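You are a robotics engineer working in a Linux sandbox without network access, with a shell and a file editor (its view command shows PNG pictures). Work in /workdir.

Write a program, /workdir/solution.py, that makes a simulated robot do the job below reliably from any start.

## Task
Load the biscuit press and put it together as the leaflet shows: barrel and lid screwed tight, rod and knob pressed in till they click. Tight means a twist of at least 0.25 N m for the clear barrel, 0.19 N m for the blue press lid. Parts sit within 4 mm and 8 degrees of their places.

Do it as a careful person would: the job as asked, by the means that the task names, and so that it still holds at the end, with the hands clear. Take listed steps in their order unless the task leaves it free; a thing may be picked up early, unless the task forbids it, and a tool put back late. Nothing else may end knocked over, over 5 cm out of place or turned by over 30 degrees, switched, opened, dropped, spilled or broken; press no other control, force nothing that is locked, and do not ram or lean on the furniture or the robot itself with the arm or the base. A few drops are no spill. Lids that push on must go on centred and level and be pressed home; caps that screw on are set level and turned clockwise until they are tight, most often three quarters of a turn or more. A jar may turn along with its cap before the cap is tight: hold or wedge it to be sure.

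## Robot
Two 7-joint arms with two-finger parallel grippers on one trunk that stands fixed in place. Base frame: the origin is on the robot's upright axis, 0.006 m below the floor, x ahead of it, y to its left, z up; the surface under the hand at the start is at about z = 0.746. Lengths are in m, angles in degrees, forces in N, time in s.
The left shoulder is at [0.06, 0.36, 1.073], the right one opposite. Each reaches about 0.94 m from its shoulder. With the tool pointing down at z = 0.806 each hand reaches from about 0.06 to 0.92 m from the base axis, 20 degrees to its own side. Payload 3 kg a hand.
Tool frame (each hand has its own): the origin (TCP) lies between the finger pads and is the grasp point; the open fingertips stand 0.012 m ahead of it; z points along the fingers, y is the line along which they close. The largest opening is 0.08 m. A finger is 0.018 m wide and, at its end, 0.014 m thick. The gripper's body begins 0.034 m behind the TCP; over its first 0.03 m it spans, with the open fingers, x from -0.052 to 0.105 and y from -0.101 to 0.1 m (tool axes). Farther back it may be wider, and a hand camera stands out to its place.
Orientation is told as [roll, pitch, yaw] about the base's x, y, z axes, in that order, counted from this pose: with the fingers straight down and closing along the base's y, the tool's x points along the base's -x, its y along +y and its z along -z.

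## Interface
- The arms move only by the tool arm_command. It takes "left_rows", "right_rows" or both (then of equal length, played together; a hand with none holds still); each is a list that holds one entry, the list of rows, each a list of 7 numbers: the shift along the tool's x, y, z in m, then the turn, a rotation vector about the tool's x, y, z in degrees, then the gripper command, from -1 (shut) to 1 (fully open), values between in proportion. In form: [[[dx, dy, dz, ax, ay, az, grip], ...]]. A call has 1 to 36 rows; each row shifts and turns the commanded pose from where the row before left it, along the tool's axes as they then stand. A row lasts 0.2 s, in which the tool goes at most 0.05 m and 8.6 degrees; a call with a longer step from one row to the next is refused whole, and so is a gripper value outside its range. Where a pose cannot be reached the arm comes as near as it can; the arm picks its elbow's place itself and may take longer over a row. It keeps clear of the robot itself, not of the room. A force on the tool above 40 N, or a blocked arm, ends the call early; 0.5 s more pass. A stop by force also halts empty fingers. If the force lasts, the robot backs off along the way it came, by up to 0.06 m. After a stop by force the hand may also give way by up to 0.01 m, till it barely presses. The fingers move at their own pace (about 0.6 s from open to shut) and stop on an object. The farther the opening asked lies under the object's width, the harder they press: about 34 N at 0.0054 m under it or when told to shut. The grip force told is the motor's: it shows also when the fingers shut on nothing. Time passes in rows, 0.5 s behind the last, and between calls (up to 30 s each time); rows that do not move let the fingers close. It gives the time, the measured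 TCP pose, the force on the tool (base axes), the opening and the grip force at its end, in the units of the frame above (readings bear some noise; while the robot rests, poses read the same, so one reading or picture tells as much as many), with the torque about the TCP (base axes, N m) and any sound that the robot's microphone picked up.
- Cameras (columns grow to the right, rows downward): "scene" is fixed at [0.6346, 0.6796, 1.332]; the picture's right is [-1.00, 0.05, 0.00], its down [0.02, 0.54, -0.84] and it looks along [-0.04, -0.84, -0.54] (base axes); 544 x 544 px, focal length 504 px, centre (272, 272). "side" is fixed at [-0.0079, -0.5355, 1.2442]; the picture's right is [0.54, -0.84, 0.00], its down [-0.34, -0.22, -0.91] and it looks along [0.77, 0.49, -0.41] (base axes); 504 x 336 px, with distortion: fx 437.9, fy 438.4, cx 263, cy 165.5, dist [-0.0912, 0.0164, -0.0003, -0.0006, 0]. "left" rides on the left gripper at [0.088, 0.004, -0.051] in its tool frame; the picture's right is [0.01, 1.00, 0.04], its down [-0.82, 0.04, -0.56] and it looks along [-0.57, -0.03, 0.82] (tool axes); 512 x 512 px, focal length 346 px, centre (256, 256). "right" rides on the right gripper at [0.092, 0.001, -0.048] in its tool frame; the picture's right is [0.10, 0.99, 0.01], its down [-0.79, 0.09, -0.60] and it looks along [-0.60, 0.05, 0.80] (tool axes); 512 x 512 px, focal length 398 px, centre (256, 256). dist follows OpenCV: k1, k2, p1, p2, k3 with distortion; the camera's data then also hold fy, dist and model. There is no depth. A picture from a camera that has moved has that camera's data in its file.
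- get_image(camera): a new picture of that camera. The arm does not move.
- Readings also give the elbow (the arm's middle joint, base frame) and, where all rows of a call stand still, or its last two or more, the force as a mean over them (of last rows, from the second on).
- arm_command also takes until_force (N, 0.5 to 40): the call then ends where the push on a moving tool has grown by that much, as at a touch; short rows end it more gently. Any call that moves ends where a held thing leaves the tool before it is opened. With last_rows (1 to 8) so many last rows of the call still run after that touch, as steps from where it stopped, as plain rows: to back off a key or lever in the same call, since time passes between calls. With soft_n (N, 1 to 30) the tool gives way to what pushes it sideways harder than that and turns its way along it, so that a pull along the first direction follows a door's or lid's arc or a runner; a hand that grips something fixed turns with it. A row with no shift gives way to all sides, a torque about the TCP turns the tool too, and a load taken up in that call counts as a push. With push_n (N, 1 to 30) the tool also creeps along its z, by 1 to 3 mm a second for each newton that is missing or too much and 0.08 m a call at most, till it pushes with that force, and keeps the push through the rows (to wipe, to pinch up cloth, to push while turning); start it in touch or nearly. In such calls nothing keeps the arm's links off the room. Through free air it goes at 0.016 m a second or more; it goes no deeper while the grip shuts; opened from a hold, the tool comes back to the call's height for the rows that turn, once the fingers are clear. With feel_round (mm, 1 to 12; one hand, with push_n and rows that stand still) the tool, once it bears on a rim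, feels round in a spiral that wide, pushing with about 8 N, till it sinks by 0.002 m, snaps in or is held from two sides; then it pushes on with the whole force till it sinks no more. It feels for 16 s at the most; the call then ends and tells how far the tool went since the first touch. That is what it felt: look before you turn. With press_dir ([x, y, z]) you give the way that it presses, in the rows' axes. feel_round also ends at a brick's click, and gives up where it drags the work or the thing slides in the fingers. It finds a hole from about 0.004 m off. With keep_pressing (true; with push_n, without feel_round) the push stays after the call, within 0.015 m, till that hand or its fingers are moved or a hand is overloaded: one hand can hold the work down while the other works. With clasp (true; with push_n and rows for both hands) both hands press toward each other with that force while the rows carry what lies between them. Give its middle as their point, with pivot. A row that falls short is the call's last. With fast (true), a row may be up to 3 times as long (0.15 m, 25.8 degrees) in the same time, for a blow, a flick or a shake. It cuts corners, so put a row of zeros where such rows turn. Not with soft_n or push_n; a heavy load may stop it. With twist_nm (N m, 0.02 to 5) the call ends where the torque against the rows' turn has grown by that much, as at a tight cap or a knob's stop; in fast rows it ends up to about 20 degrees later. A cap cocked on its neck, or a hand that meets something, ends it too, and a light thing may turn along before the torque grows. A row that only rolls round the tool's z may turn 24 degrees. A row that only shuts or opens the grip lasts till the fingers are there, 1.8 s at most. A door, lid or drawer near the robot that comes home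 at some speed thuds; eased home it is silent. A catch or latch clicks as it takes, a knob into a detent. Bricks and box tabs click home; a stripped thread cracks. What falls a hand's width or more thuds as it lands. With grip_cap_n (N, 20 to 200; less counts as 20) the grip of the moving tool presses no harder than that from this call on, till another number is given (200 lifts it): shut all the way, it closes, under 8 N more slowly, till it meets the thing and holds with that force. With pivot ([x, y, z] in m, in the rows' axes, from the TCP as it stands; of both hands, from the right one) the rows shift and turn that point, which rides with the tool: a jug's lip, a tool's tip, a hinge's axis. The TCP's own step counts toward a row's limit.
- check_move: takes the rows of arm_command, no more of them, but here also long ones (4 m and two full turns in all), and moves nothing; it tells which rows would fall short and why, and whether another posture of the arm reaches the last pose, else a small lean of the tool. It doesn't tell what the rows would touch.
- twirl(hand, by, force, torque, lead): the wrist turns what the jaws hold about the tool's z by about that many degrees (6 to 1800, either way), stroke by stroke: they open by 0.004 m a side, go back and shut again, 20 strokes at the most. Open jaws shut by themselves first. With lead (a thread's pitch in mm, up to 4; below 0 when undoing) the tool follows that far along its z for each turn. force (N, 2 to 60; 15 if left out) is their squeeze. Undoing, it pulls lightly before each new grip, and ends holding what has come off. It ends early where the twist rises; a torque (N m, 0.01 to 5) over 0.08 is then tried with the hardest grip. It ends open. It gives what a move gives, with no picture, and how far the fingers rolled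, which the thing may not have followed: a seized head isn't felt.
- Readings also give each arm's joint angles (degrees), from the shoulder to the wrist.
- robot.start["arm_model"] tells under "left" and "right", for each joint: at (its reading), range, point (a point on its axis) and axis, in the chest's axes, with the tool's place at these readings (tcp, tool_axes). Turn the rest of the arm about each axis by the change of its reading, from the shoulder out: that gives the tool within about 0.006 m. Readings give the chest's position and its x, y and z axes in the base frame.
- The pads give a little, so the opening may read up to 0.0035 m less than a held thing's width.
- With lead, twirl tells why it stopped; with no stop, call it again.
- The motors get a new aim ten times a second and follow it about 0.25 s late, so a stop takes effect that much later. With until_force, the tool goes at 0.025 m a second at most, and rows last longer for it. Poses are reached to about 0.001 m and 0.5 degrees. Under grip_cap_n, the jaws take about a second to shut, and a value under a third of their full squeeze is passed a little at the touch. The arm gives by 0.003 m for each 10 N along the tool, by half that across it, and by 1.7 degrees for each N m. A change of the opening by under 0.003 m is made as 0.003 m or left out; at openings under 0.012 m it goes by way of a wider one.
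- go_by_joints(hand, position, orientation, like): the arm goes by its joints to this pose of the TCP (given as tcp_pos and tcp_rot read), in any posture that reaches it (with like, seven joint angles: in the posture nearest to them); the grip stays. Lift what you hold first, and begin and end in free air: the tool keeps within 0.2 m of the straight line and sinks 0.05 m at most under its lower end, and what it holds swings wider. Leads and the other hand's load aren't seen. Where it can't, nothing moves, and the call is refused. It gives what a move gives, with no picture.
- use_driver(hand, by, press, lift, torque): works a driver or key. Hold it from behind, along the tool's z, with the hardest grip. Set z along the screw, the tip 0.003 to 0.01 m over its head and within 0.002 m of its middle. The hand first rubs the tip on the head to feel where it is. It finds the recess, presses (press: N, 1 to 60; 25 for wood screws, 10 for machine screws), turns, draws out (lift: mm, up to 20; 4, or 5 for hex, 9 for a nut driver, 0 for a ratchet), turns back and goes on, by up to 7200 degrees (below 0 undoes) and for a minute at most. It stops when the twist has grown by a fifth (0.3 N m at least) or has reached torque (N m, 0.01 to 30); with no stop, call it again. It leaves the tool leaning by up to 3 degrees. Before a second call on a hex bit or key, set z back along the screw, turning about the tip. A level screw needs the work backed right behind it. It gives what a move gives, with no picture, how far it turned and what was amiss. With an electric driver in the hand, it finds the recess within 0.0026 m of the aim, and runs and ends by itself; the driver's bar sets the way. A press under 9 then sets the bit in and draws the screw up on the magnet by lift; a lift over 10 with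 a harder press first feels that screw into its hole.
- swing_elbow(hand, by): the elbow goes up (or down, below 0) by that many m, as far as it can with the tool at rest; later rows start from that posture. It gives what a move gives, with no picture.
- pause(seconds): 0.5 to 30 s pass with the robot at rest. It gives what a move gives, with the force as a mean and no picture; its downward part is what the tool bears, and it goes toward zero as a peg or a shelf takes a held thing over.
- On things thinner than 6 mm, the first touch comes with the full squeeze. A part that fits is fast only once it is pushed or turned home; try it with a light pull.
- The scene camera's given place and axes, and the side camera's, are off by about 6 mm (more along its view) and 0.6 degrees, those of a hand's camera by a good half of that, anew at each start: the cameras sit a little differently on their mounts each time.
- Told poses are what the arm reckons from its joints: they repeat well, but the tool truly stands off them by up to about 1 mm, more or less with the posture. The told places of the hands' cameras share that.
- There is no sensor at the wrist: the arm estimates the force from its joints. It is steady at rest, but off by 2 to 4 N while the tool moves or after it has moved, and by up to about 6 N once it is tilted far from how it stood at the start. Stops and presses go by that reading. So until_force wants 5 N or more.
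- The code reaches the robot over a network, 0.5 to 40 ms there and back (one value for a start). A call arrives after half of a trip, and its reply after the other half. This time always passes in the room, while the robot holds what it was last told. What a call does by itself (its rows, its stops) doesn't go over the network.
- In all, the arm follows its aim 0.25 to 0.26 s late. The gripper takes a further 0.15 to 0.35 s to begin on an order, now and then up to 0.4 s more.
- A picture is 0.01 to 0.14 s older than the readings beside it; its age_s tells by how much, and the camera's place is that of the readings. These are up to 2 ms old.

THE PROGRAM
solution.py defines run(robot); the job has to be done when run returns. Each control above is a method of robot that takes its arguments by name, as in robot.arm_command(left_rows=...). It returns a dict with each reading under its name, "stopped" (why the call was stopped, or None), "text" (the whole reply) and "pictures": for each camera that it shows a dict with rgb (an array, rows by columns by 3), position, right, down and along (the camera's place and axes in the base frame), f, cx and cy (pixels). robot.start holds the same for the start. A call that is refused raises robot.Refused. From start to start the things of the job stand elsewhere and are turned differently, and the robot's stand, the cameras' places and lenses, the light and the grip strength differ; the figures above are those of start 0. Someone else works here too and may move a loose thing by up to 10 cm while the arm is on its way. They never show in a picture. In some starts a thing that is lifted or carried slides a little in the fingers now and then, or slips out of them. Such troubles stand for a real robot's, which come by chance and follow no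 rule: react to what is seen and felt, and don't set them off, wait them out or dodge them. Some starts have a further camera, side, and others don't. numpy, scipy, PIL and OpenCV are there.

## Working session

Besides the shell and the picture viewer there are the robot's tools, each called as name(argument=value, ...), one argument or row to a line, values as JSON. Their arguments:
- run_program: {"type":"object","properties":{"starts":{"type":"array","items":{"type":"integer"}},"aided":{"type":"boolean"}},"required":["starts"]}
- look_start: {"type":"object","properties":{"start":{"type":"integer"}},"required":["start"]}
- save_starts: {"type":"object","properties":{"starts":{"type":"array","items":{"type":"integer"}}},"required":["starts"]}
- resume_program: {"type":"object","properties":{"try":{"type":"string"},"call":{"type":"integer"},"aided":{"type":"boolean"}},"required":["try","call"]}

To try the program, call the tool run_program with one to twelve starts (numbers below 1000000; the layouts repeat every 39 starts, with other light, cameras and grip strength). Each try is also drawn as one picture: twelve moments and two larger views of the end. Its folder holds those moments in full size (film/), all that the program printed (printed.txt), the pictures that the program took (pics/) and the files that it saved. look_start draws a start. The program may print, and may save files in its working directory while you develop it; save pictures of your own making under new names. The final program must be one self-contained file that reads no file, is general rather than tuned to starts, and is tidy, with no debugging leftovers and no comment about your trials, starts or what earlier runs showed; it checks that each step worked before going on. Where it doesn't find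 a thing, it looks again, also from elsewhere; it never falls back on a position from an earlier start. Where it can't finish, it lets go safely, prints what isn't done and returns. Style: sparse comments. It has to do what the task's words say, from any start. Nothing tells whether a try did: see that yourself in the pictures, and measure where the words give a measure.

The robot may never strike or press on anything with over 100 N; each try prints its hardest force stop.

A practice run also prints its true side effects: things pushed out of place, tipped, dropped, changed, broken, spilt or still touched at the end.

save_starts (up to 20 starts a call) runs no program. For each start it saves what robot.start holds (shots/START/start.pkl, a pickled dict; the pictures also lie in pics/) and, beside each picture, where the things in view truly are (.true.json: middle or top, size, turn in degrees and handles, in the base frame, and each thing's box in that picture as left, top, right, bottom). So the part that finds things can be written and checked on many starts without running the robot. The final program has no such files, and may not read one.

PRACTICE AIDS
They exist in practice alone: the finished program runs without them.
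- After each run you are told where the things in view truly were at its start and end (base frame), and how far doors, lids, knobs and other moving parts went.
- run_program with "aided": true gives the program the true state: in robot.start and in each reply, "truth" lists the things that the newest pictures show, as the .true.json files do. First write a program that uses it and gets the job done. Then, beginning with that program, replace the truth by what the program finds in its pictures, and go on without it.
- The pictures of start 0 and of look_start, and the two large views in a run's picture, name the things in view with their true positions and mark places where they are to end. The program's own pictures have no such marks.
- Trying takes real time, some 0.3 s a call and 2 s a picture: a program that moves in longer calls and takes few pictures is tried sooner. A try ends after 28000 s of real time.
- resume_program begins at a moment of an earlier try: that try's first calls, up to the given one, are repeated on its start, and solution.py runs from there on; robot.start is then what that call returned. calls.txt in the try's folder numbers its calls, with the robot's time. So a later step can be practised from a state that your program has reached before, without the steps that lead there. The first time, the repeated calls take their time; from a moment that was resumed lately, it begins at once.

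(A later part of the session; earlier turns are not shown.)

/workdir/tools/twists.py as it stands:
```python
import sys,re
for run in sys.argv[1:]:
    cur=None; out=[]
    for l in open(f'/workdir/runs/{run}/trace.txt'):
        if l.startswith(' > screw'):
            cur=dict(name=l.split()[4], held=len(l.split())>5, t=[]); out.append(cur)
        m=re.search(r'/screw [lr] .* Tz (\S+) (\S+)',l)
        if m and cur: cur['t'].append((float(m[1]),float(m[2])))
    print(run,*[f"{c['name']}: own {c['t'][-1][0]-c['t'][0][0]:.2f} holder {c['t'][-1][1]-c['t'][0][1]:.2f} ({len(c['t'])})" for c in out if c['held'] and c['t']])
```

View /tmp/leaf.png

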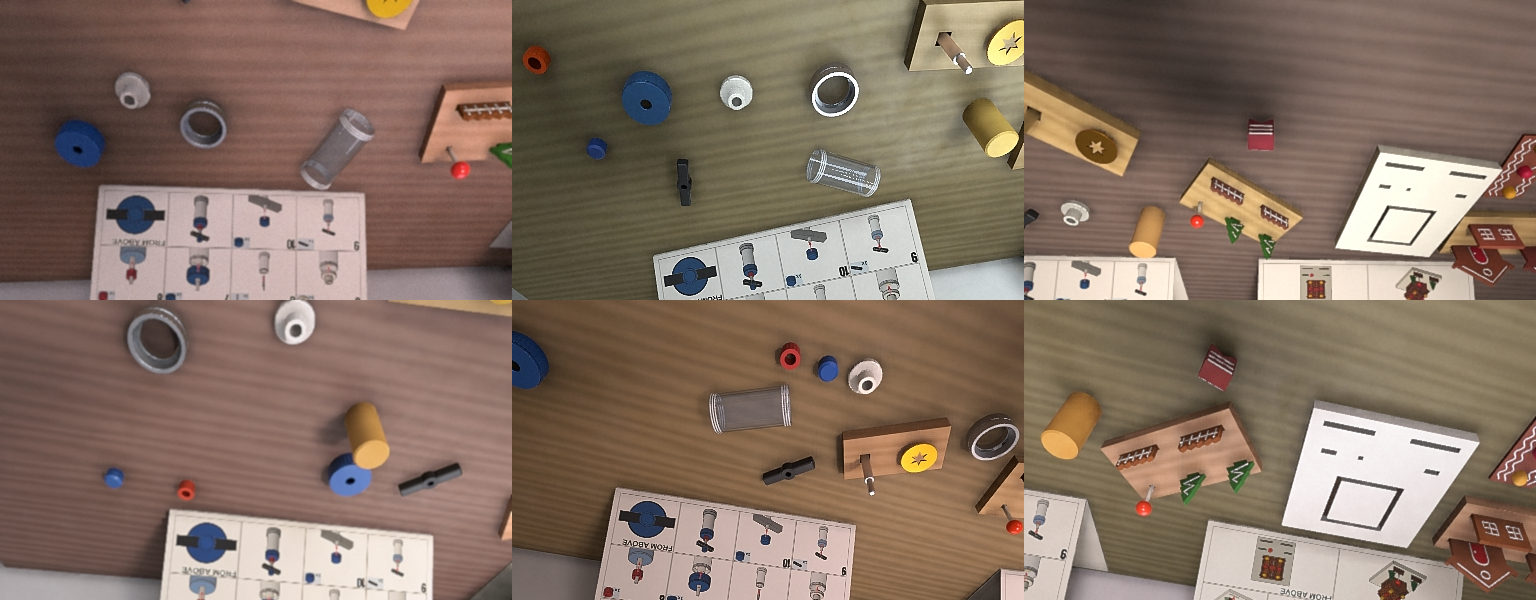

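run_program(
  starts=[242,243,244,245,246,247,248,249,250,251,252],
  aided=true,
)

```text
start 242: the program ran to its end; ended at 1537 s after 1070 calls; force stops 0; side effects: none; picture: runs/104_start242/film.png
truly, at the start (base frame, m): press foot middle [0.299, 0.186, 0.754], turned 166.0 degrees; star disc middle [0.516, 0.179, 0.776], turned -64.0 degrees; chilled dough log middle [0.663, 0.092, 0.784], turned 144.0 degrees; white piston middle [0.43, 0.287, 0.756], turned -119.0 degrees; red dosing collar middle [0.582, -0.053, 0.751], turned 70.0 degrees; black cross handle middle [0.626, 0.159, 0.749], turned 179.0 degrees; clear barrel middle [0.466, -0.066, 0.767], turned -105.0 degrees; piston rod middle [0.524, 0.097, 0.794], turned -85.0 degrees; blue press lid middle [0.78, -0.175, 0.755], turned -39.0 degrees; blue end knob middle [0.757, 0.097, 0.751], turned 134.0 degrees; parts holder middle [0.521, 0.14, 0.757], turned -86.0 degrees; red lollipop middle [0.702, 0.397, 0.779], turned -94.0 degrees; biscuit fence middle [0.647, 0.42, 0.765], turned -94.0 degrees; biscuit chimney middle [0.552, 0.484, 0.76], turned -137.0 degrees; biscuit tree middle [0.707, 0.465, 0.78], turned -94.0 degrees; press leaflet middle [0.888, 0.13, 0.876], turned -84.0 degrees
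truly, at the end (base frame, m): press foot middle [0.383, 0.092, 0.754], turned 99.0 degrees; star disc middle [0.383, 0.092, 0.755], turned -162.0 degrees; chilled dough log middle [0.383, 0.092, 0.8], turned 92.0 degrees; white piston middle [0.382, 0.092, 0.858], turned -54.0 degrees; red dosing collar middle [0.382, 0.091, 0.891], turned 146.0 degrees; black cross handle middle [0.382, 0.091, 0.935], turned 179.0 degrees; clear barrel middle [0.383, 0.092, 0.81], turned 157.0 degrees; piston rod middle [0.382, 0.092, 0.905], turned -130.0 degrees; blue press lid middle [0.383, 0.092, 0.867], turned 68.0 degrees; blue end knob middle [0.382, 0.092, 0.954], turned 57.0 degrees; biscuit chimney middle [0.552, 0.484, 0.76], turned -137.0 degrees; biscuit fence middle [0.647, 0.42, 0.765], turned -94.0 degrees; red lollipop middle [0.702, 0.397, 0.779], turned -94.0 degrees; biscuit fence middle [0.653, 0.514, 0.765], turned -94.0 degrees; biscuit tree middle [0.707, 0.465, 0.78], turned -94.0 degrees; biscuit rack middle [0.678, 0.465, 0.749], turned -94.0 degrees
Trouble while trying to stand the foot: the foot slipped out of the fingers
The press is loaded and put together.

start 243: the program ran to its end; ended at 1662 s after 1094 calls; force stops 0; side effects: none; picture: runs/104_start243/film.png
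truly, at the start (base frame, m): press foot middle [0.694, 0.067, 0.75], turned 82.0 degrees; star disc middle [0.576, 0.15, 0.771], turned 134.0 degrees; chilled dough log middle [0.682, 0.232, 0.779], turned 58.0 degrees; white piston middle [0.785, -0.213, 0.752], turned 108.0 degrees; red dosing collar middle [0.785, -0.017, 0.747], turned -122.0 degrees; black cross handle middle [0.591, -0.11, 0.746], turned 147.0 degrees; clear barrel middle [0.683, -0.051, 0.762], turned -141.0 degrees; piston rod middle [0.596, 0.079, 0.79], turned -128.0 degrees; blue press lid middle [0.681, -0.171, 0.751], turned -85.0 degrees; blue end knob middle [0.498, 0.002, 0.747], turned -98.0 degrees; red lollipop middle [0.65, 0.329, 0.777], turned -98.0 degrees; biscuit fence middle [0.593, 0.357, 0.762], turned -98.0 degrees; biscuit tree middle [0.66, 0.401, 0.778], turned -98.0 degrees; parts holder middle [0.584, 0.119, 0.753], turned -73.0 degrees; biscuit rack middle [0.63, 0.403, 0.746], turned -98.0 degrees; biscuit fence middle [0.607, 0.456, 0.762], turned -98.0 degrees
truly, at the end (base frame, m): press foot middle [0.416, -0.008, 0.75], turned 69.0 degrees; star disc middle [0.416, -0.008, 0.751], turned -14.0 degrees; chilled dough log middle [0.416, -0.007, 0.795], turned 11.0 degrees; white piston middle [0.415, -0.008, 0.852], turned -180.0 degrees; red dosing collar middle [0.416, -0.008, 0.885], turned -47.0 degrees; black cross handle middle [0.416, -0.008, 0.928], turned 179.0 degrees; clear barrel middle [0.416, -0.008, 0.806], turned -69.0 degrees; piston rod middle [0.415, -0.008, 0.899], turned 158.0 degrees; blue press lid middle [0.416, -0.008, 0.862], turned 39.0 degrees; blue end knob middle [0.415, -0.008, 0.947], turned 81.0 degrees; biscuit chimney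 middle [0.518, 0.492, 0.757], turned -71.0 degrees; biscuit fence middle [0.593, 0.357, 0.762], turned -98.0 degrees; biscuit fence middle [0.607, 0.456, 0.762], turned -98.0 degrees; red lollipop middle [0.65, 0.329, 0.777], turned -98.0 degrees; biscuit tree middle [0.66, 0.401, 0.778], turned -98.0 degrees; biscuit rack middle [0.63, 0.403, 0.746], turned -98.0 degrees
Trouble while trying to stand the foot: the foot is not where it was seen
The press is loaded and put together.

start 244: the program ran to its end; ended at 1896 s after 1381 calls; force stops 0; side effects: none; picture: runs/104_start244/film.png
truly, at the start (base frame, m): press foot middle [0.575, -0.247, 0.743], turned 93.0 degrees; star disc middle [0.66, 0.018, 0.763], turned 49.0 degrees; chilled dough log middle [0.82, 0.098, 0.77], turned -118.0 degrees; white piston middle [0.656, -0.242, 0.744], turned -6.0 degrees; red dosing collar middle [0.727, -0.275, 0.739], turned -44.0 degrees; black cross handle middle [0.76, -0.184, 0.738], turned -58.0 degrees; clear barrel middle [0.668, 0.177, 0.754], turned -166.0 degrees; piston rod middle [0.638, -0.046, 0.78], turned -128.0 degrees; blue press lid middle [0.658, -0.165, 0.743], turned -151.0 degrees; blue end knob middle [0.816, 0.005, 0.74], turned -108.0 degrees; parts holder middle [0.651, -0.009, 0.746], turned -109.0 degrees; biscuit fence middle [0.774, 0.272, 0.755], turned -105.0 degrees; red lollipop middle [0.827, 0.237, 0.77], turned -105.0 degrees; biscuit chimney middle [0.716, 0.382, 0.75], turned -71.0 degrees; biscuit rack middle [0.816, 0.313, 0.739], turned -105.0 degrees; biscuit tree middle [0.845, 0.307, 0.771], turned -105.0 degrees
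truly, at the end (base frame, m): press foot middle [0.478, -0.003, 0.743], turned 59.0 degrees; star disc middle [0.478, -0.002, 0.744], turned -89.0 degrees; chilled dough log middle [0.479, -0.003, 0.785], turned 157.0 degrees; white piston middle [0.479, -0.003, 0.838], turned 64.0 degrees; red dosing collar middle [0.479, -0.003, 0.869], turned 30.0 degrees; black cross handle middle [0.479, -0.003, 0.91], turned 0.0 degrees; clear barrel middle [0.478, -0.003, 0.795], turned 173.0 degrees; piston rod middle [0.479, -0.003, 0.882], turned -56.0 degrees; blue press lid middle [0.478, -0.003, 0.847], turned 68.0 degrees; blue end knob middle [0.479, -0.003, 0.927], turned -140.0 degrees
Trouble while trying to stand the foot: the foot slipped out of the fingers
Trouble while trying to stand the foot: the foot slipped out of the fingers
Trouble while trying to screw in the barrel: the lid slipped out of the fingers
The press is loaded and put together.

start 245: the program ran to its end; ended at 2009 s after 1391 calls; force stops 0; side effects: none; picture: runs/104_start245/film.png
truly, at the start (base frame, m): press foot middle [0.562, 0.003, 0.747], turned -67.0 degrees; star disc middle [0.52, 0.354, 0.766], turned 96.0 degrees; chilled dough log middle [0.686, 0.212, 0.774], turned 148.0 degrees; white piston middle [0.694, -0.083, 0.748], turned -31.0 degrees; red dosing collar middle [0.622, 0.065, 0.744], turned 121.0 degrees; black cross handle middle [0.645, 0.298, 0.743], turned -147.0 degrees; clear barrel middle [0.487, 0.143, 0.758], turned -74.0 degrees; piston rod middle [0.529, 0.289, 0.783], turned -114.0 degrees; blue press lid middle [0.815, 0.025, 0.748], turned -60.0 degrees; blue end knob middle [0.618, -0.035, 0.744], turned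 -56.0 degrees; parts holder middle [0.522, 0.327, 0.75], turned -79.0 degrees; press leaflet middle [0.833, 0.347, 0.865], turned -85.0 degrees; red lollipop middle [0.635, 0.548, 0.774], turned -103.0 degrees; biscuit fence middle [0.582, 0.58, 0.76], turned -103.0 degrees
truly, at the end (base frame, m): press foot middle [0.468, -0.032, 0.747], turned -104.0 degrees; star disc middle [0.467, -0.032, 0.748], turned 12.0 degrees; chilled dough log middle [0.467, -0.032, 0.788], turned 65.0 degrees; white piston middle [0.468, -0.032, 0.84], turned 37.0 degrees; red dosing collar middle [0.468, -0.032, 0.87], turned 46.0 degrees; black cross handle middle [0.469, -0.033, 0.909], turned 176.0 degrees; clear barrel middle [0.468, -0.032, 0.798], turned -60.0 degrees; piston rod middle [0.468, -0.032, 0.882], turned 164.0 degrees; blue press lid middle [0.468, -0.032, 0.849], turned -175.0 degrees; blue end knob middle [0.468, -0.032, 0.927], turned -117.0 degrees; parts holder middle [0.522, 0.327, 0.75], turned -79.0 degrees; red lollipop middle [0.635, 0.548, 0.774], turned -103.0 degrees; biscuit fence middle [0.582, 0.58, 0.76], turned -103.0 degrees; biscuit chimney middle [0.472, 0.681, 0.754], turned -89.0 degrees; biscuit tree middle [0.651, 0.617, 0.775], turned -103.0 degrees; biscuit rack middle [0.622, 0.622, 0.744], turned -103.0 degrees
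Trouble while trying to lay in the star disc: the disc slipped out of the fingers
Trouble while trying to screw in the barrel: the barrel slipped out of the fingers
The press is loaded and put together.

start 246: the program ran to its end; ended at 1615 s after 1095 calls; force stops 0; side effects: none; picture: runs/104_start246/film.png
truly, at the start (base frame, m): press foot middle [0.576, -0.524, 0.742], turned 120.0 degrees; star disc middle [0.773, -0.167, 0.761], turned -101.0 degrees; chilled dough log middle [0.727, -0.041, 0.768], turned 28.0 degrees; white piston middle [0.587, -0.334, 0.744], turned -154.0 degrees; red dosing collar middle [0.861, -0.174, 0.739], turned 66.0 degrees; black cross handle middle [0.641, -0.425, 0.738], turned -178.0 degrees; clear barrel middle [0.82, -0.326, 0.753], turned -123.0 degrees; piston rod middle [0.738, -0.223, 0.777], turned 148.0 degrees; blue press lid middle [0.46, -0.366, 0.743], turned 38.0 degrees; blue end knob middle [0.622, -0.368, 0.739], turned -152.0 degrees; biscuit chimney middle [0.673, 0.167, 0.75], turned -84.0 degrees; biscuit fence middle [0.824, 0.1, 0.754], turned -71.0 degrees; biscuit fence middle [0.855, 0.01, 0.754], turned -71.0 degrees; biscuit rack middle [0.866, 0.065, 0.739], turned -71.0 degrees; biscuit tree middle [0.893, 0.076, 0.769], turned -71.0 degrees; red lollipop middle [0.915, 0.011, 0.768], turned -71.0 degrees
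truly, at the end (base frame, m): press foot middle [0.482, -0.002, 0.742], turned 40.0 degrees; star disc middle [0.481, -0.002, 0.743], turned 154.0 degrees; chilled dough log middle [0.481, -0.003, 0.782], turned 105.0 degrees; white piston middle [0.482, -0.002, 0.833], turned -131.0 degrees; red dosing collar middle [0.482, -0.002, 0.862], turned 142.0 degrees; black cross handle middle [0.482, -0.002, 0.901], turned -174.0 degrees; clear barrel middle [0.482, -0.002, 0.792], turned 47.0 degrees; piston rod middle [0.482, -0.002, 0.875], turned -141.0 degrees; blue press lid middle [0.482, -0.002, 0.842], turned -27.0 degrees; blue end knob middle [0.482, -0.002, 0.918], turned -75.0 degrees
Trouble while trying to put in the piston: the piston slipped out of the fingers
The press is loaded and put together.

start 247: the program ran to its end; ended at 1495 s after 979 calls; force stops 0; side effects: none; picture: runs/104_start247/film.png
truly, at the start (base frame, m): press foot middle [0.581, 0.057, 0.744], turned -118.0 degrees; star disc middle [0.515, 0.209, 0.765], turned -65.0 degrees; chilled dough log middle [0.59, 0.196, 0.772], turned 68.0 degrees; white piston middle [0.396, 0.001, 0.746], turned 27.0 degrees; red dosing collar middle [0.609, 0.262, 0.741], turned 7.0 degrees; black cross handle middle [0.575, -0.154, 0.74], turned 4.0 degrees; clear barrel middle [0.742, 0.17, 0.756], turned -90.0 degrees; piston rod middle [0.502, 0.14, 0.782], turned 131.0 degrees; blue press lid middle [0.699, -0.123, 0.745], turned 16.0 degrees; blue end knob middle [0.653, 0.131, 0.741], turned 136.0 degrees; red lollipop middle [0.649, 0.448, 0.77], turned -123.0 degrees; parts holder middle [0.511, 0.179, 0.747], turned -103.0 degrees; biscuit fence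 middle [0.611, 0.496, 0.755], turned -123.0 degrees; biscuit tree middle [0.687, 0.507, 0.771], turned -123.0 degrees; biscuit chimney middle [0.51, 0.525, 0.751], turned -37.0 degrees; biscuit rack middle [0.662, 0.521, 0.74], turned -123.0 degrees
truly, at the end (base frame, m): press foot middle [0.486, 0.0, 0.744], turned -169.0 degrees; star disc middle [0.486, 0.0, 0.745], turned -41.0 degrees; chilled dough log middle [0.485, 0.001, 0.787], turned -6.0 degrees; white piston middle [0.487, 0.0, 0.842], turned 13.0 degrees; red dosing collar middle [0.487, 0.0, 0.874], turned -63.0 degrees; black cross handle middle [0.487, -0.001, 0.916], turned 3.0 degrees; clear barrel middle [0.486, 0.0, 0.798], turned 170.0 degrees; piston rod middle [0.487, 0.0, 0.887], turned 25.0 degrees; blue press lid middle [0.486, 0.0, 0.852], turned 33.0 degrees; blue end knob middle [0.487, 0.0, 0.934], turned 63.0 degrees; biscuit chimney middle [0.51, 0.525, 0.751], turned -37.0 degrees; red lollipop middle [0.649, 0.448, 0.77], turned -123.0 degrees; biscuit fence middle [0.611, 0.496, 0.755], turned -123.0 degrees; biscuit tree middle [0.687, 0.507, 0.771], turned -123.0 degrees; biscuit rack middle [0.662, 0.521, 0.74], turned -123.0 degrees; biscuit fence middle [0.663, 0.577, 0.755], turned -123.0 degrees
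The press is loaded and put together.

start 248: the program ran to its end; ended at 1584 s after 1032 calls; force stops 0; side effects: none; picture: runs/104_start248/film.png
truly, at the start (base frame, m): press foot middle [0.704, -0.217, 0.745], turned -61.0 degrees; star disc middle [0.591, 0.107, 0.765], turned 107.0 degrees; chilled dough log middle [0.751, 0.146, 0.773], turned 96.0 degrees; white piston middle [0.545, -0.291, 0.747], turned 150.0 degrees; red dosing collar middle [0.854, 0.001, 0.742], turned -76.0 degrees; black cross handle middle [0.673, -0.046, 0.741], turned 119.0 degrees; clear barrel middle [0.748, 0.031, 0.757], turned 139.0 degrees; piston rod middle [0.598, 0.038, 0.783], turned 178.0 degrees; blue press lid middle [0.579, -0.146, 0.746], turned 108.0 degrees; blue end knob middle [0.635, -0.053, 0.742], turned 141.0 degrees; parts holder middle [0.596, 0.078, 0.748], turned -87.0 degrees; biscuit fence middle [0.766, 0.262, 0.758], turned -104.0 degrees; red lollipop middle [0.82, 0.228, 0.773], turned -104.0 degrees; biscuit chimney middle [0.685, 0.388, 0.753], turned -69.0 degrees; biscuit fence middle [0.79, 0.359, 0.758], turned -104.0 degrees; biscuit tree middle [0.837, 0.298, 0.774], turned -104.0 degrees
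truly, at the end (base frame, m): press foot middle [0.475, -0.008, 0.745], turned -82.0 degrees; star disc middle [0.475, -0.007, 0.746], turned 56.0 degrees; chilled dough log middle [0.474, -0.007, 0.788], turned 20.0 degrees; white piston middle [0.475, -0.008, 0.842], turned -133.0 degrees; red dosing collar middle [0.475, -0.008, 0.873], turned -151.0 degrees; black cross handle middle [0.475, -0.008, 0.914], turned 180.0 degrees; clear barrel middle [0.475, -0.008, 0.798], turned -93.0 degrees; piston rod middle [0.475, -0.008, 0.886], turned 115.0 degrees; blue press lid middle [0.475, -0.008, 0.851], turned 100.0 degrees; blue end knob middle [0.475, -0.008, 0.932], turned 128.0 degrees; biscuit chimney middle [0.685, 0.388, 0.753], turned -69.0 degrees
The press is loaded and put together.

start 249: the program ran to its end; ended at 1821 s after 1276 calls; force stops 0; side effects: none; picture: runs/104_start249/film.png
truly, at the start (base frame, m): press foot middle [0.611, -0.283, 0.754], turned 94.0 degrees; star disc middle [0.616, -0.045, 0.775], turned 113.0 degrees; chilled dough log middle [0.846, -0.263, 0.783], turned 75.0 degrees; white piston middle [0.774, -0.423, 0.756], turned -173.0 degrees; red dosing collar middle [0.828, -0.081, 0.75], turned 134.0 degrees; black cross handle middle [0.83, -0.526, 0.749], turned 66.0 degrees; clear barrel middle [0.83, -0.183, 0.766], turned 11.0 degrees; piston rod middle [0.608, -0.121, 0.794], turned 100.0 degrees; blue press lid middle [0.596, -0.37, 0.755], turned 72.0 degrees; blue end knob middle [0.745, -0.205, 0.751], turned -4.0 degrees; parts holder middle [0.609, -0.079, 0.757], turned -92.0 degrees; biscuit chimney middle [0.759, 0.252, 0.76], turned -92.0 degrees; biscuit fence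 middle [0.86, 0.203, 0.764], turned -67.0 degrees; biscuit fence middle [0.896, 0.117, 0.764], turned -67.0 degrees; red lollipop middle [0.955, 0.121, 0.778], turned -67.0 degrees; biscuit rack middle [0.904, 0.171, 0.749], turned -67.0 degrees
truly, at the end (base frame, m): press foot middle [0.488, 0.004, 0.754], turned 90.0 degrees; star disc middle [0.487, 0.004, 0.755], turned 64.0 degrees; chilled dough log middle [0.488, 0.003, 0.799], turned 153.0 degrees; white piston middle [0.488, 0.004, 0.856], turned -102.0 degrees; red dosing collar middle [0.488, 0.004, 0.889], turned -149.0 degrees; black cross handle middle [0.488, 0.004, 0.932], turned 0.0 degrees; clear barrel middle [0.488, 0.004, 0.81], turned -57.0 degrees; piston rod middle [0.488, 0.004, 0.903], turned 171.0 degrees; blue press lid middle [0.488, 0.004, 0.866], turned -100.0 degrees; blue end knob middle [0.488, 0.004, 0.951], turned 62.0 degrees
Trouble while trying to screw in the barrel: the lid slipped out of the fingers
Trouble while trying to screw on the lid: the lid slipped out of the fingers
The press is loaded and put together.

start 250: the program ran to its end; ended at 2195 s after 1503 calls; force stops 1, the hardest at 56 N; side effects: none; picture: runs/104_start250/film.png
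truly, at the start (base frame, m): press foot middle [0.724, 0.113, 0.751], turned -169.0 degrees; star disc middle [0.715, 0.332, 0.771], turned 99.0 degrees; chilled dough log middle [0.577, 0.252, 0.779], turned 159.0 degrees; white piston middle [0.751, -0.004, 0.753], turned 1.0 degrees; red dosing collar middle [0.818, 0.127, 0.748], turned 150.0 degrees; black cross handle middle [0.611, -0.076, 0.746], turned 46.0 degrees; clear barrel middle [0.62, 0.064, 0.763], turned 179.0 degrees; piston rod middle [0.71, 0.259, 0.789], turned 79.0 degrees; blue press lid middle [0.625, -0.228, 0.752], turned -152.0 degrees; blue end knob middle [0.846, 0.197, 0.748], turned 145.0 degrees
truly, at the end (base frame, m): press foot middle [0.457, -0.007, 0.751], turned -180.0 degrees; star disc middle [0.456, -0.007, 0.752], turned -33.0 degrees; chilled dough log middle [0.458, -0.008, 0.794], turned 73.0 degrees; white piston middle [0.457, -0.007, 0.849], turned 63.0 degrees; red dosing collar middle [0.457, -0.007, 0.88], turned 76.0 degrees; black cross handle middle [0.457, -0.007, 0.922], turned -180.0 degrees; clear barrel middle [0.457, -0.007, 0.804], turned -149.0 degrees; piston rod middle [0.457, -0.007, 0.893], turned -6.0 degrees; blue press lid middle [0.457, -0.007, 0.858], turned -81.0 degrees; blue end knob middle [0.457, -0.007, 0.94], turned 115.0 degrees
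Trouble while trying to stand the foot: the fingers missed the foot
Trouble while trying to screw in the barrel: the barrel is not where it was seen
Trouble while trying to click on the knob: the knob is not where it was seen
The press is loaded and put together.

start 251: the program ran to its end; ended at 2251 s after 1632 calls; force stops 0; side effects: none; picture: runs/104_start251/film.png
truly, at the start (base frame, m): press foot middle [0.873, -0.077, 0.747], turned 97.0 degrees; star disc middle [0.617, 0.025, 0.768], turned 27.0 degrees; chilled dough log middle [0.731, 0.141, 0.776], turned 56.0 degrees; white piston middle [0.681, -0.121, 0.749], turned 18.0 degrees; red dosing collar middle [0.762, -0.09, 0.743], turned -145.0 degrees; black cross handle middle [0.77, -0.203, 0.742], turned 159.0 degrees; clear barrel middle [0.777, 0.021, 0.759], turned -173.0 degrees; piston rod middle [0.572, -0.04, 0.787], turned 170.0 degrees; blue press lid middle [0.602, -0.299, 0.748], turned 155.0 degrees; blue end knob middle [0.709, -0.081, 0.744], turned 17.0 degrees; biscuit chimney middle [0.754, 0.329, 0.752], turned -101.0 degrees; parts holder middle [0.596, -0.005, 0.75], turned -124.0 degrees; biscuit fence middle [0.847, 0.185, 0.758], turned -104.0 degrees; red lollipop middle [0.898, 0.152, 0.772], turned -104.0 degrees; biscuit fence middle [0.871, 0.278, 0.758], turned -104.0 degrees; biscuit rack middle [0.887, 0.224, 0.743], turned -104.0 degrees
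truly, at the end (base frame, m): press foot middle [0.491, 0.04, 0.747], turned 150.0 degrees; star disc middle [0.492, 0.04, 0.748], turned -82.0 degrees; chilled dough log middle [0.492, 0.04, 0.792], turned -21.0 degrees; white piston middle [0.491, 0.04, 0.849], turned 16.0 degrees; red dosing collar middle [0.491, 0.04, 0.882], turned -70.0 degrees; black cross handle middle [0.491, 0.041, 0.925], turned 174.0 degrees; clear barrel middle [0.491, 0.04, 0.802], turned -160.0 degrees; piston rod middle [0.491, 0.04, 0.895], turned -118.0 degrees; blue press lid middle [0.491, 0.04, 0.858], turned -26.0 degrees; blue end knob middle [0.491, 0.04, 0.944], turned 91.0 degrees
Trouble while trying to stand the foot: the foot is not where it was put
Trouble while trying to lay in the star disc: the disc slipped out of the fingers
Trouble while trying to screw in the barrel: the barrel slipped out of the fingers
Trouble while trying to screw in the barrel: the lid slipped out of the fingers
The press is loaded and put together.

start 252: the program ran to its end; ended at 1458 s after 967 calls; force stops 0; side effects: none; picture: runs/104_start252/film.png
truly, at the start (base frame, m): press foot middle [0.73, 0.106, 0.754], turned -175.0 degrees; star disc middle [0.61, 0.172, 0.775], turned -75.0 degrees; chilled dough log middle [0.714, -0.074, 0.782], turned -170.0 degrees; white piston middle [0.511, -0.267, 0.755], turned -16.0 degrees; red dosing collar middle [0.538, -0.071, 0.75], turned -104.0 degrees; black cross handle middle [0.718, -0.008, 0.749], turned -9.0 degrees; clear barrel middle [0.475, -0.056, 0.766], turned 99.0 degrees; piston rod middle [0.59, 0.095, 0.793], turned -140.0 degrees; blue press lid middle [0.523, -0.151, 0.754],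 turned -172.0 degrees; blue end knob middle [0.407, 0.095, 0.75], turned -59.0 degrees; biscuit chimney middle [0.556, 0.386, 0.761], turned -100.0 degrees; parts holder middle [0.599, 0.136, 0.757], turned -102.0 degrees; biscuit fence middle [0.709, 0.375, 0.764], turned -54.0 degrees; biscuit fence middle [0.765, 0.298, 0.764], turned -54.0 degrees; biscuit tree middle [0.74, 0.43, 0.779], turned -54.0 degrees; biscuit rack middle [0.76, 0.353, 0.749], turned -54.0 degrees
truly, at the end (base frame, m): press foot middle [0.467, 0.157, 0.754], turned -172.0 degrees; star disc middle [0.466, 0.156, 0.755], turned -89.0 degrees; chilled dough log middle [0.466, 0.155, 0.798], turned -98.0 degrees; white piston middle [0.467, 0.156, 0.855], turned 54.0 degrees; red dosing collar middle [0.467, 0.156, 0.887], turned -29.0 degrees; black cross handle middle [0.467, 0.157, 0.93], turned 0.0 degrees; clear barrel middle [0.467, 0.157, 0.809], turned 88.0 degrees; piston rod middle [0.467, 0.157, 0.901], turned 138.0 degrees; blue press lid middle [0.467, 0.157, 0.864], turned 151.0 degrees; blue end knob middle [0.467, 0.157, 0.949], turned 120.0 degrees; biscuit chimney middle [0.556, 0.386, 0.761], turned -100.0 degrees; biscuit fence middle [0.709, 0.375, 0.764], turned -54.0 degrees
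The press is loaded and put together.
```

```bash
cd /workdir && python3 tools/twists.py $(ls runs | grep ^104_) && for r in runs/104_*; do echo -n "$(basename $r) snaps $(grep -c "snap" $r/trace.txt) crack $(grep -c crack $r/trace.txt) thud $(grep -c thud $r/trace.txt) perched $(grep -c perched $r/trace.txt) "; grep TRYON $r/trace.txt | tr '\n' ' '; echo; done; grep -h FAILED runs/104_start{250,251}/trace.txt | cut -c1-200; grep -n "stopped" runs/104_start250/trace.txt | grep -v "left the tool" | grep -iE "force|over|N" | awk 'length>215' | cut -c1-330 | head
```

```text
104_start242 barrel: own 0.45 holder -0.76 (5) lid: own 0.27 holder -0.72 (27)
104_start243 barrel: own 0.77 holder -0.80 (12) lid: own 0.30 holder -0.76 (36)
104_start244 barrel: own 0.77 holder -0.74 (5) lid: own 0.59 holder -0.61 (30)
104_start245 barrel: own 0.66 holder -0.63 (6) lid: own 0.70 holder -0.84 (44)
104_start246 barrel: own 0.32 holder -0.53 (15) lid: own 1.01 holder -0.89 (26)
104_start247 barrel: own 0.37 holder -0.57 (5) lid: own 0.64 holder -0.42 (25)
104_start248 barrel: own 0.67 holder -0.72 (6) lid: own 0.53 holder -0.42 (36)
104_start249 barrel: own 0.70 holder -0.40 (9) lid: own 0.72 holder -0.56 (32)
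104_start250 barrel: own 0.99 holder -1.11 (9) lid: own 0.66 holder -0.51 (46)
104_start251 barrel: own 0.62 holder -0.56 (5) lid: own 0.58 holder -0.82 (28)
104_start252 barrel: own 0.55 holder -0.59 (6) lid: own 0.59 holder -0.64 (34)
104_start242 snaps 2 crack 0 thud 0 perched 0   TRYON 5.4 calls 30 
104_start243 snaps 2 crack 0 thud 0 perched 0   TRYON 3.1 calls 30 
104_start244 snaps 2 crack 0 thud 0 perched 0   TRYON 4.2 calls 30 
104_start245 snaps 2 crack 0 thud 0 perched 0   TRYON 4.0 calls 40 
104_start246 snaps 2 crack 0 thud 0 perched 0   TRYON 4.7 calls 30 
104_start247 snaps 2 crack 0 thud 0 perched 0   TRYON 4.9 calls 35 
104_start248 snaps 2 crack 0 thud 0 perched 0   TRYON 10.2 calls 30 
104_start249 snaps 2 crack 0 thud 1 perched 0   TRYON 11.2 calls 40 
104_start250 snaps 2 crack 0 thud 0 perched 0   TRYON 10.5 calls 30   TRYON 10.6 calls 30 
104_start251 snaps 2 crack 0 thud 0 perched 0   TRYON 5.1 calls 40   TRYON 5.1 calls 30 
104_start252 snaps 2 crack 0 thud 0 perched 0   TRYON 4.7 calls 30 
FAILED 127 stand the foot Trouble('the fingers missed the foot') ['stand_foot', 'take', 'pick']
FAILED 476 screw in the barrel Trouble('the barrel is not where it was seen') ['fit_barrel', 'add', 'put_in', 'insert', 'take', 'rearrange', 'pick', 'locate']
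FAILED 1316 click on the knob Trouble('the knob is not where it was seen') ['fit_knob', 'add', 'put_in', 'insert', 'take', 'pick', 'locate']
FAILED 150 stand the foot Trouble('the foot is not where it was put') ['stand_foot', 'calibrate']
FAILED 334 lay in the star disc Slipped('the disc slipped out of the fingers') ['fit_disc', 'put_in', 'insert', 'present', 'go', 'travel', 'follow', 'check_load']
FAILED 624 screw in the barrel Slipped('the barrel slipped out of the fingers') ['fit_barrel', 'add', 'put_in', 'insert', 'present', 'go', 'travel', 'follow', 'check_load']
FAILED 779 screw in the barrel Slipped('the lid slipped out of the fingers') ['fit_barrel', 'try_lid', 'take', 'pick', 'nudge', 'move', 'follow', 'check_load']
```

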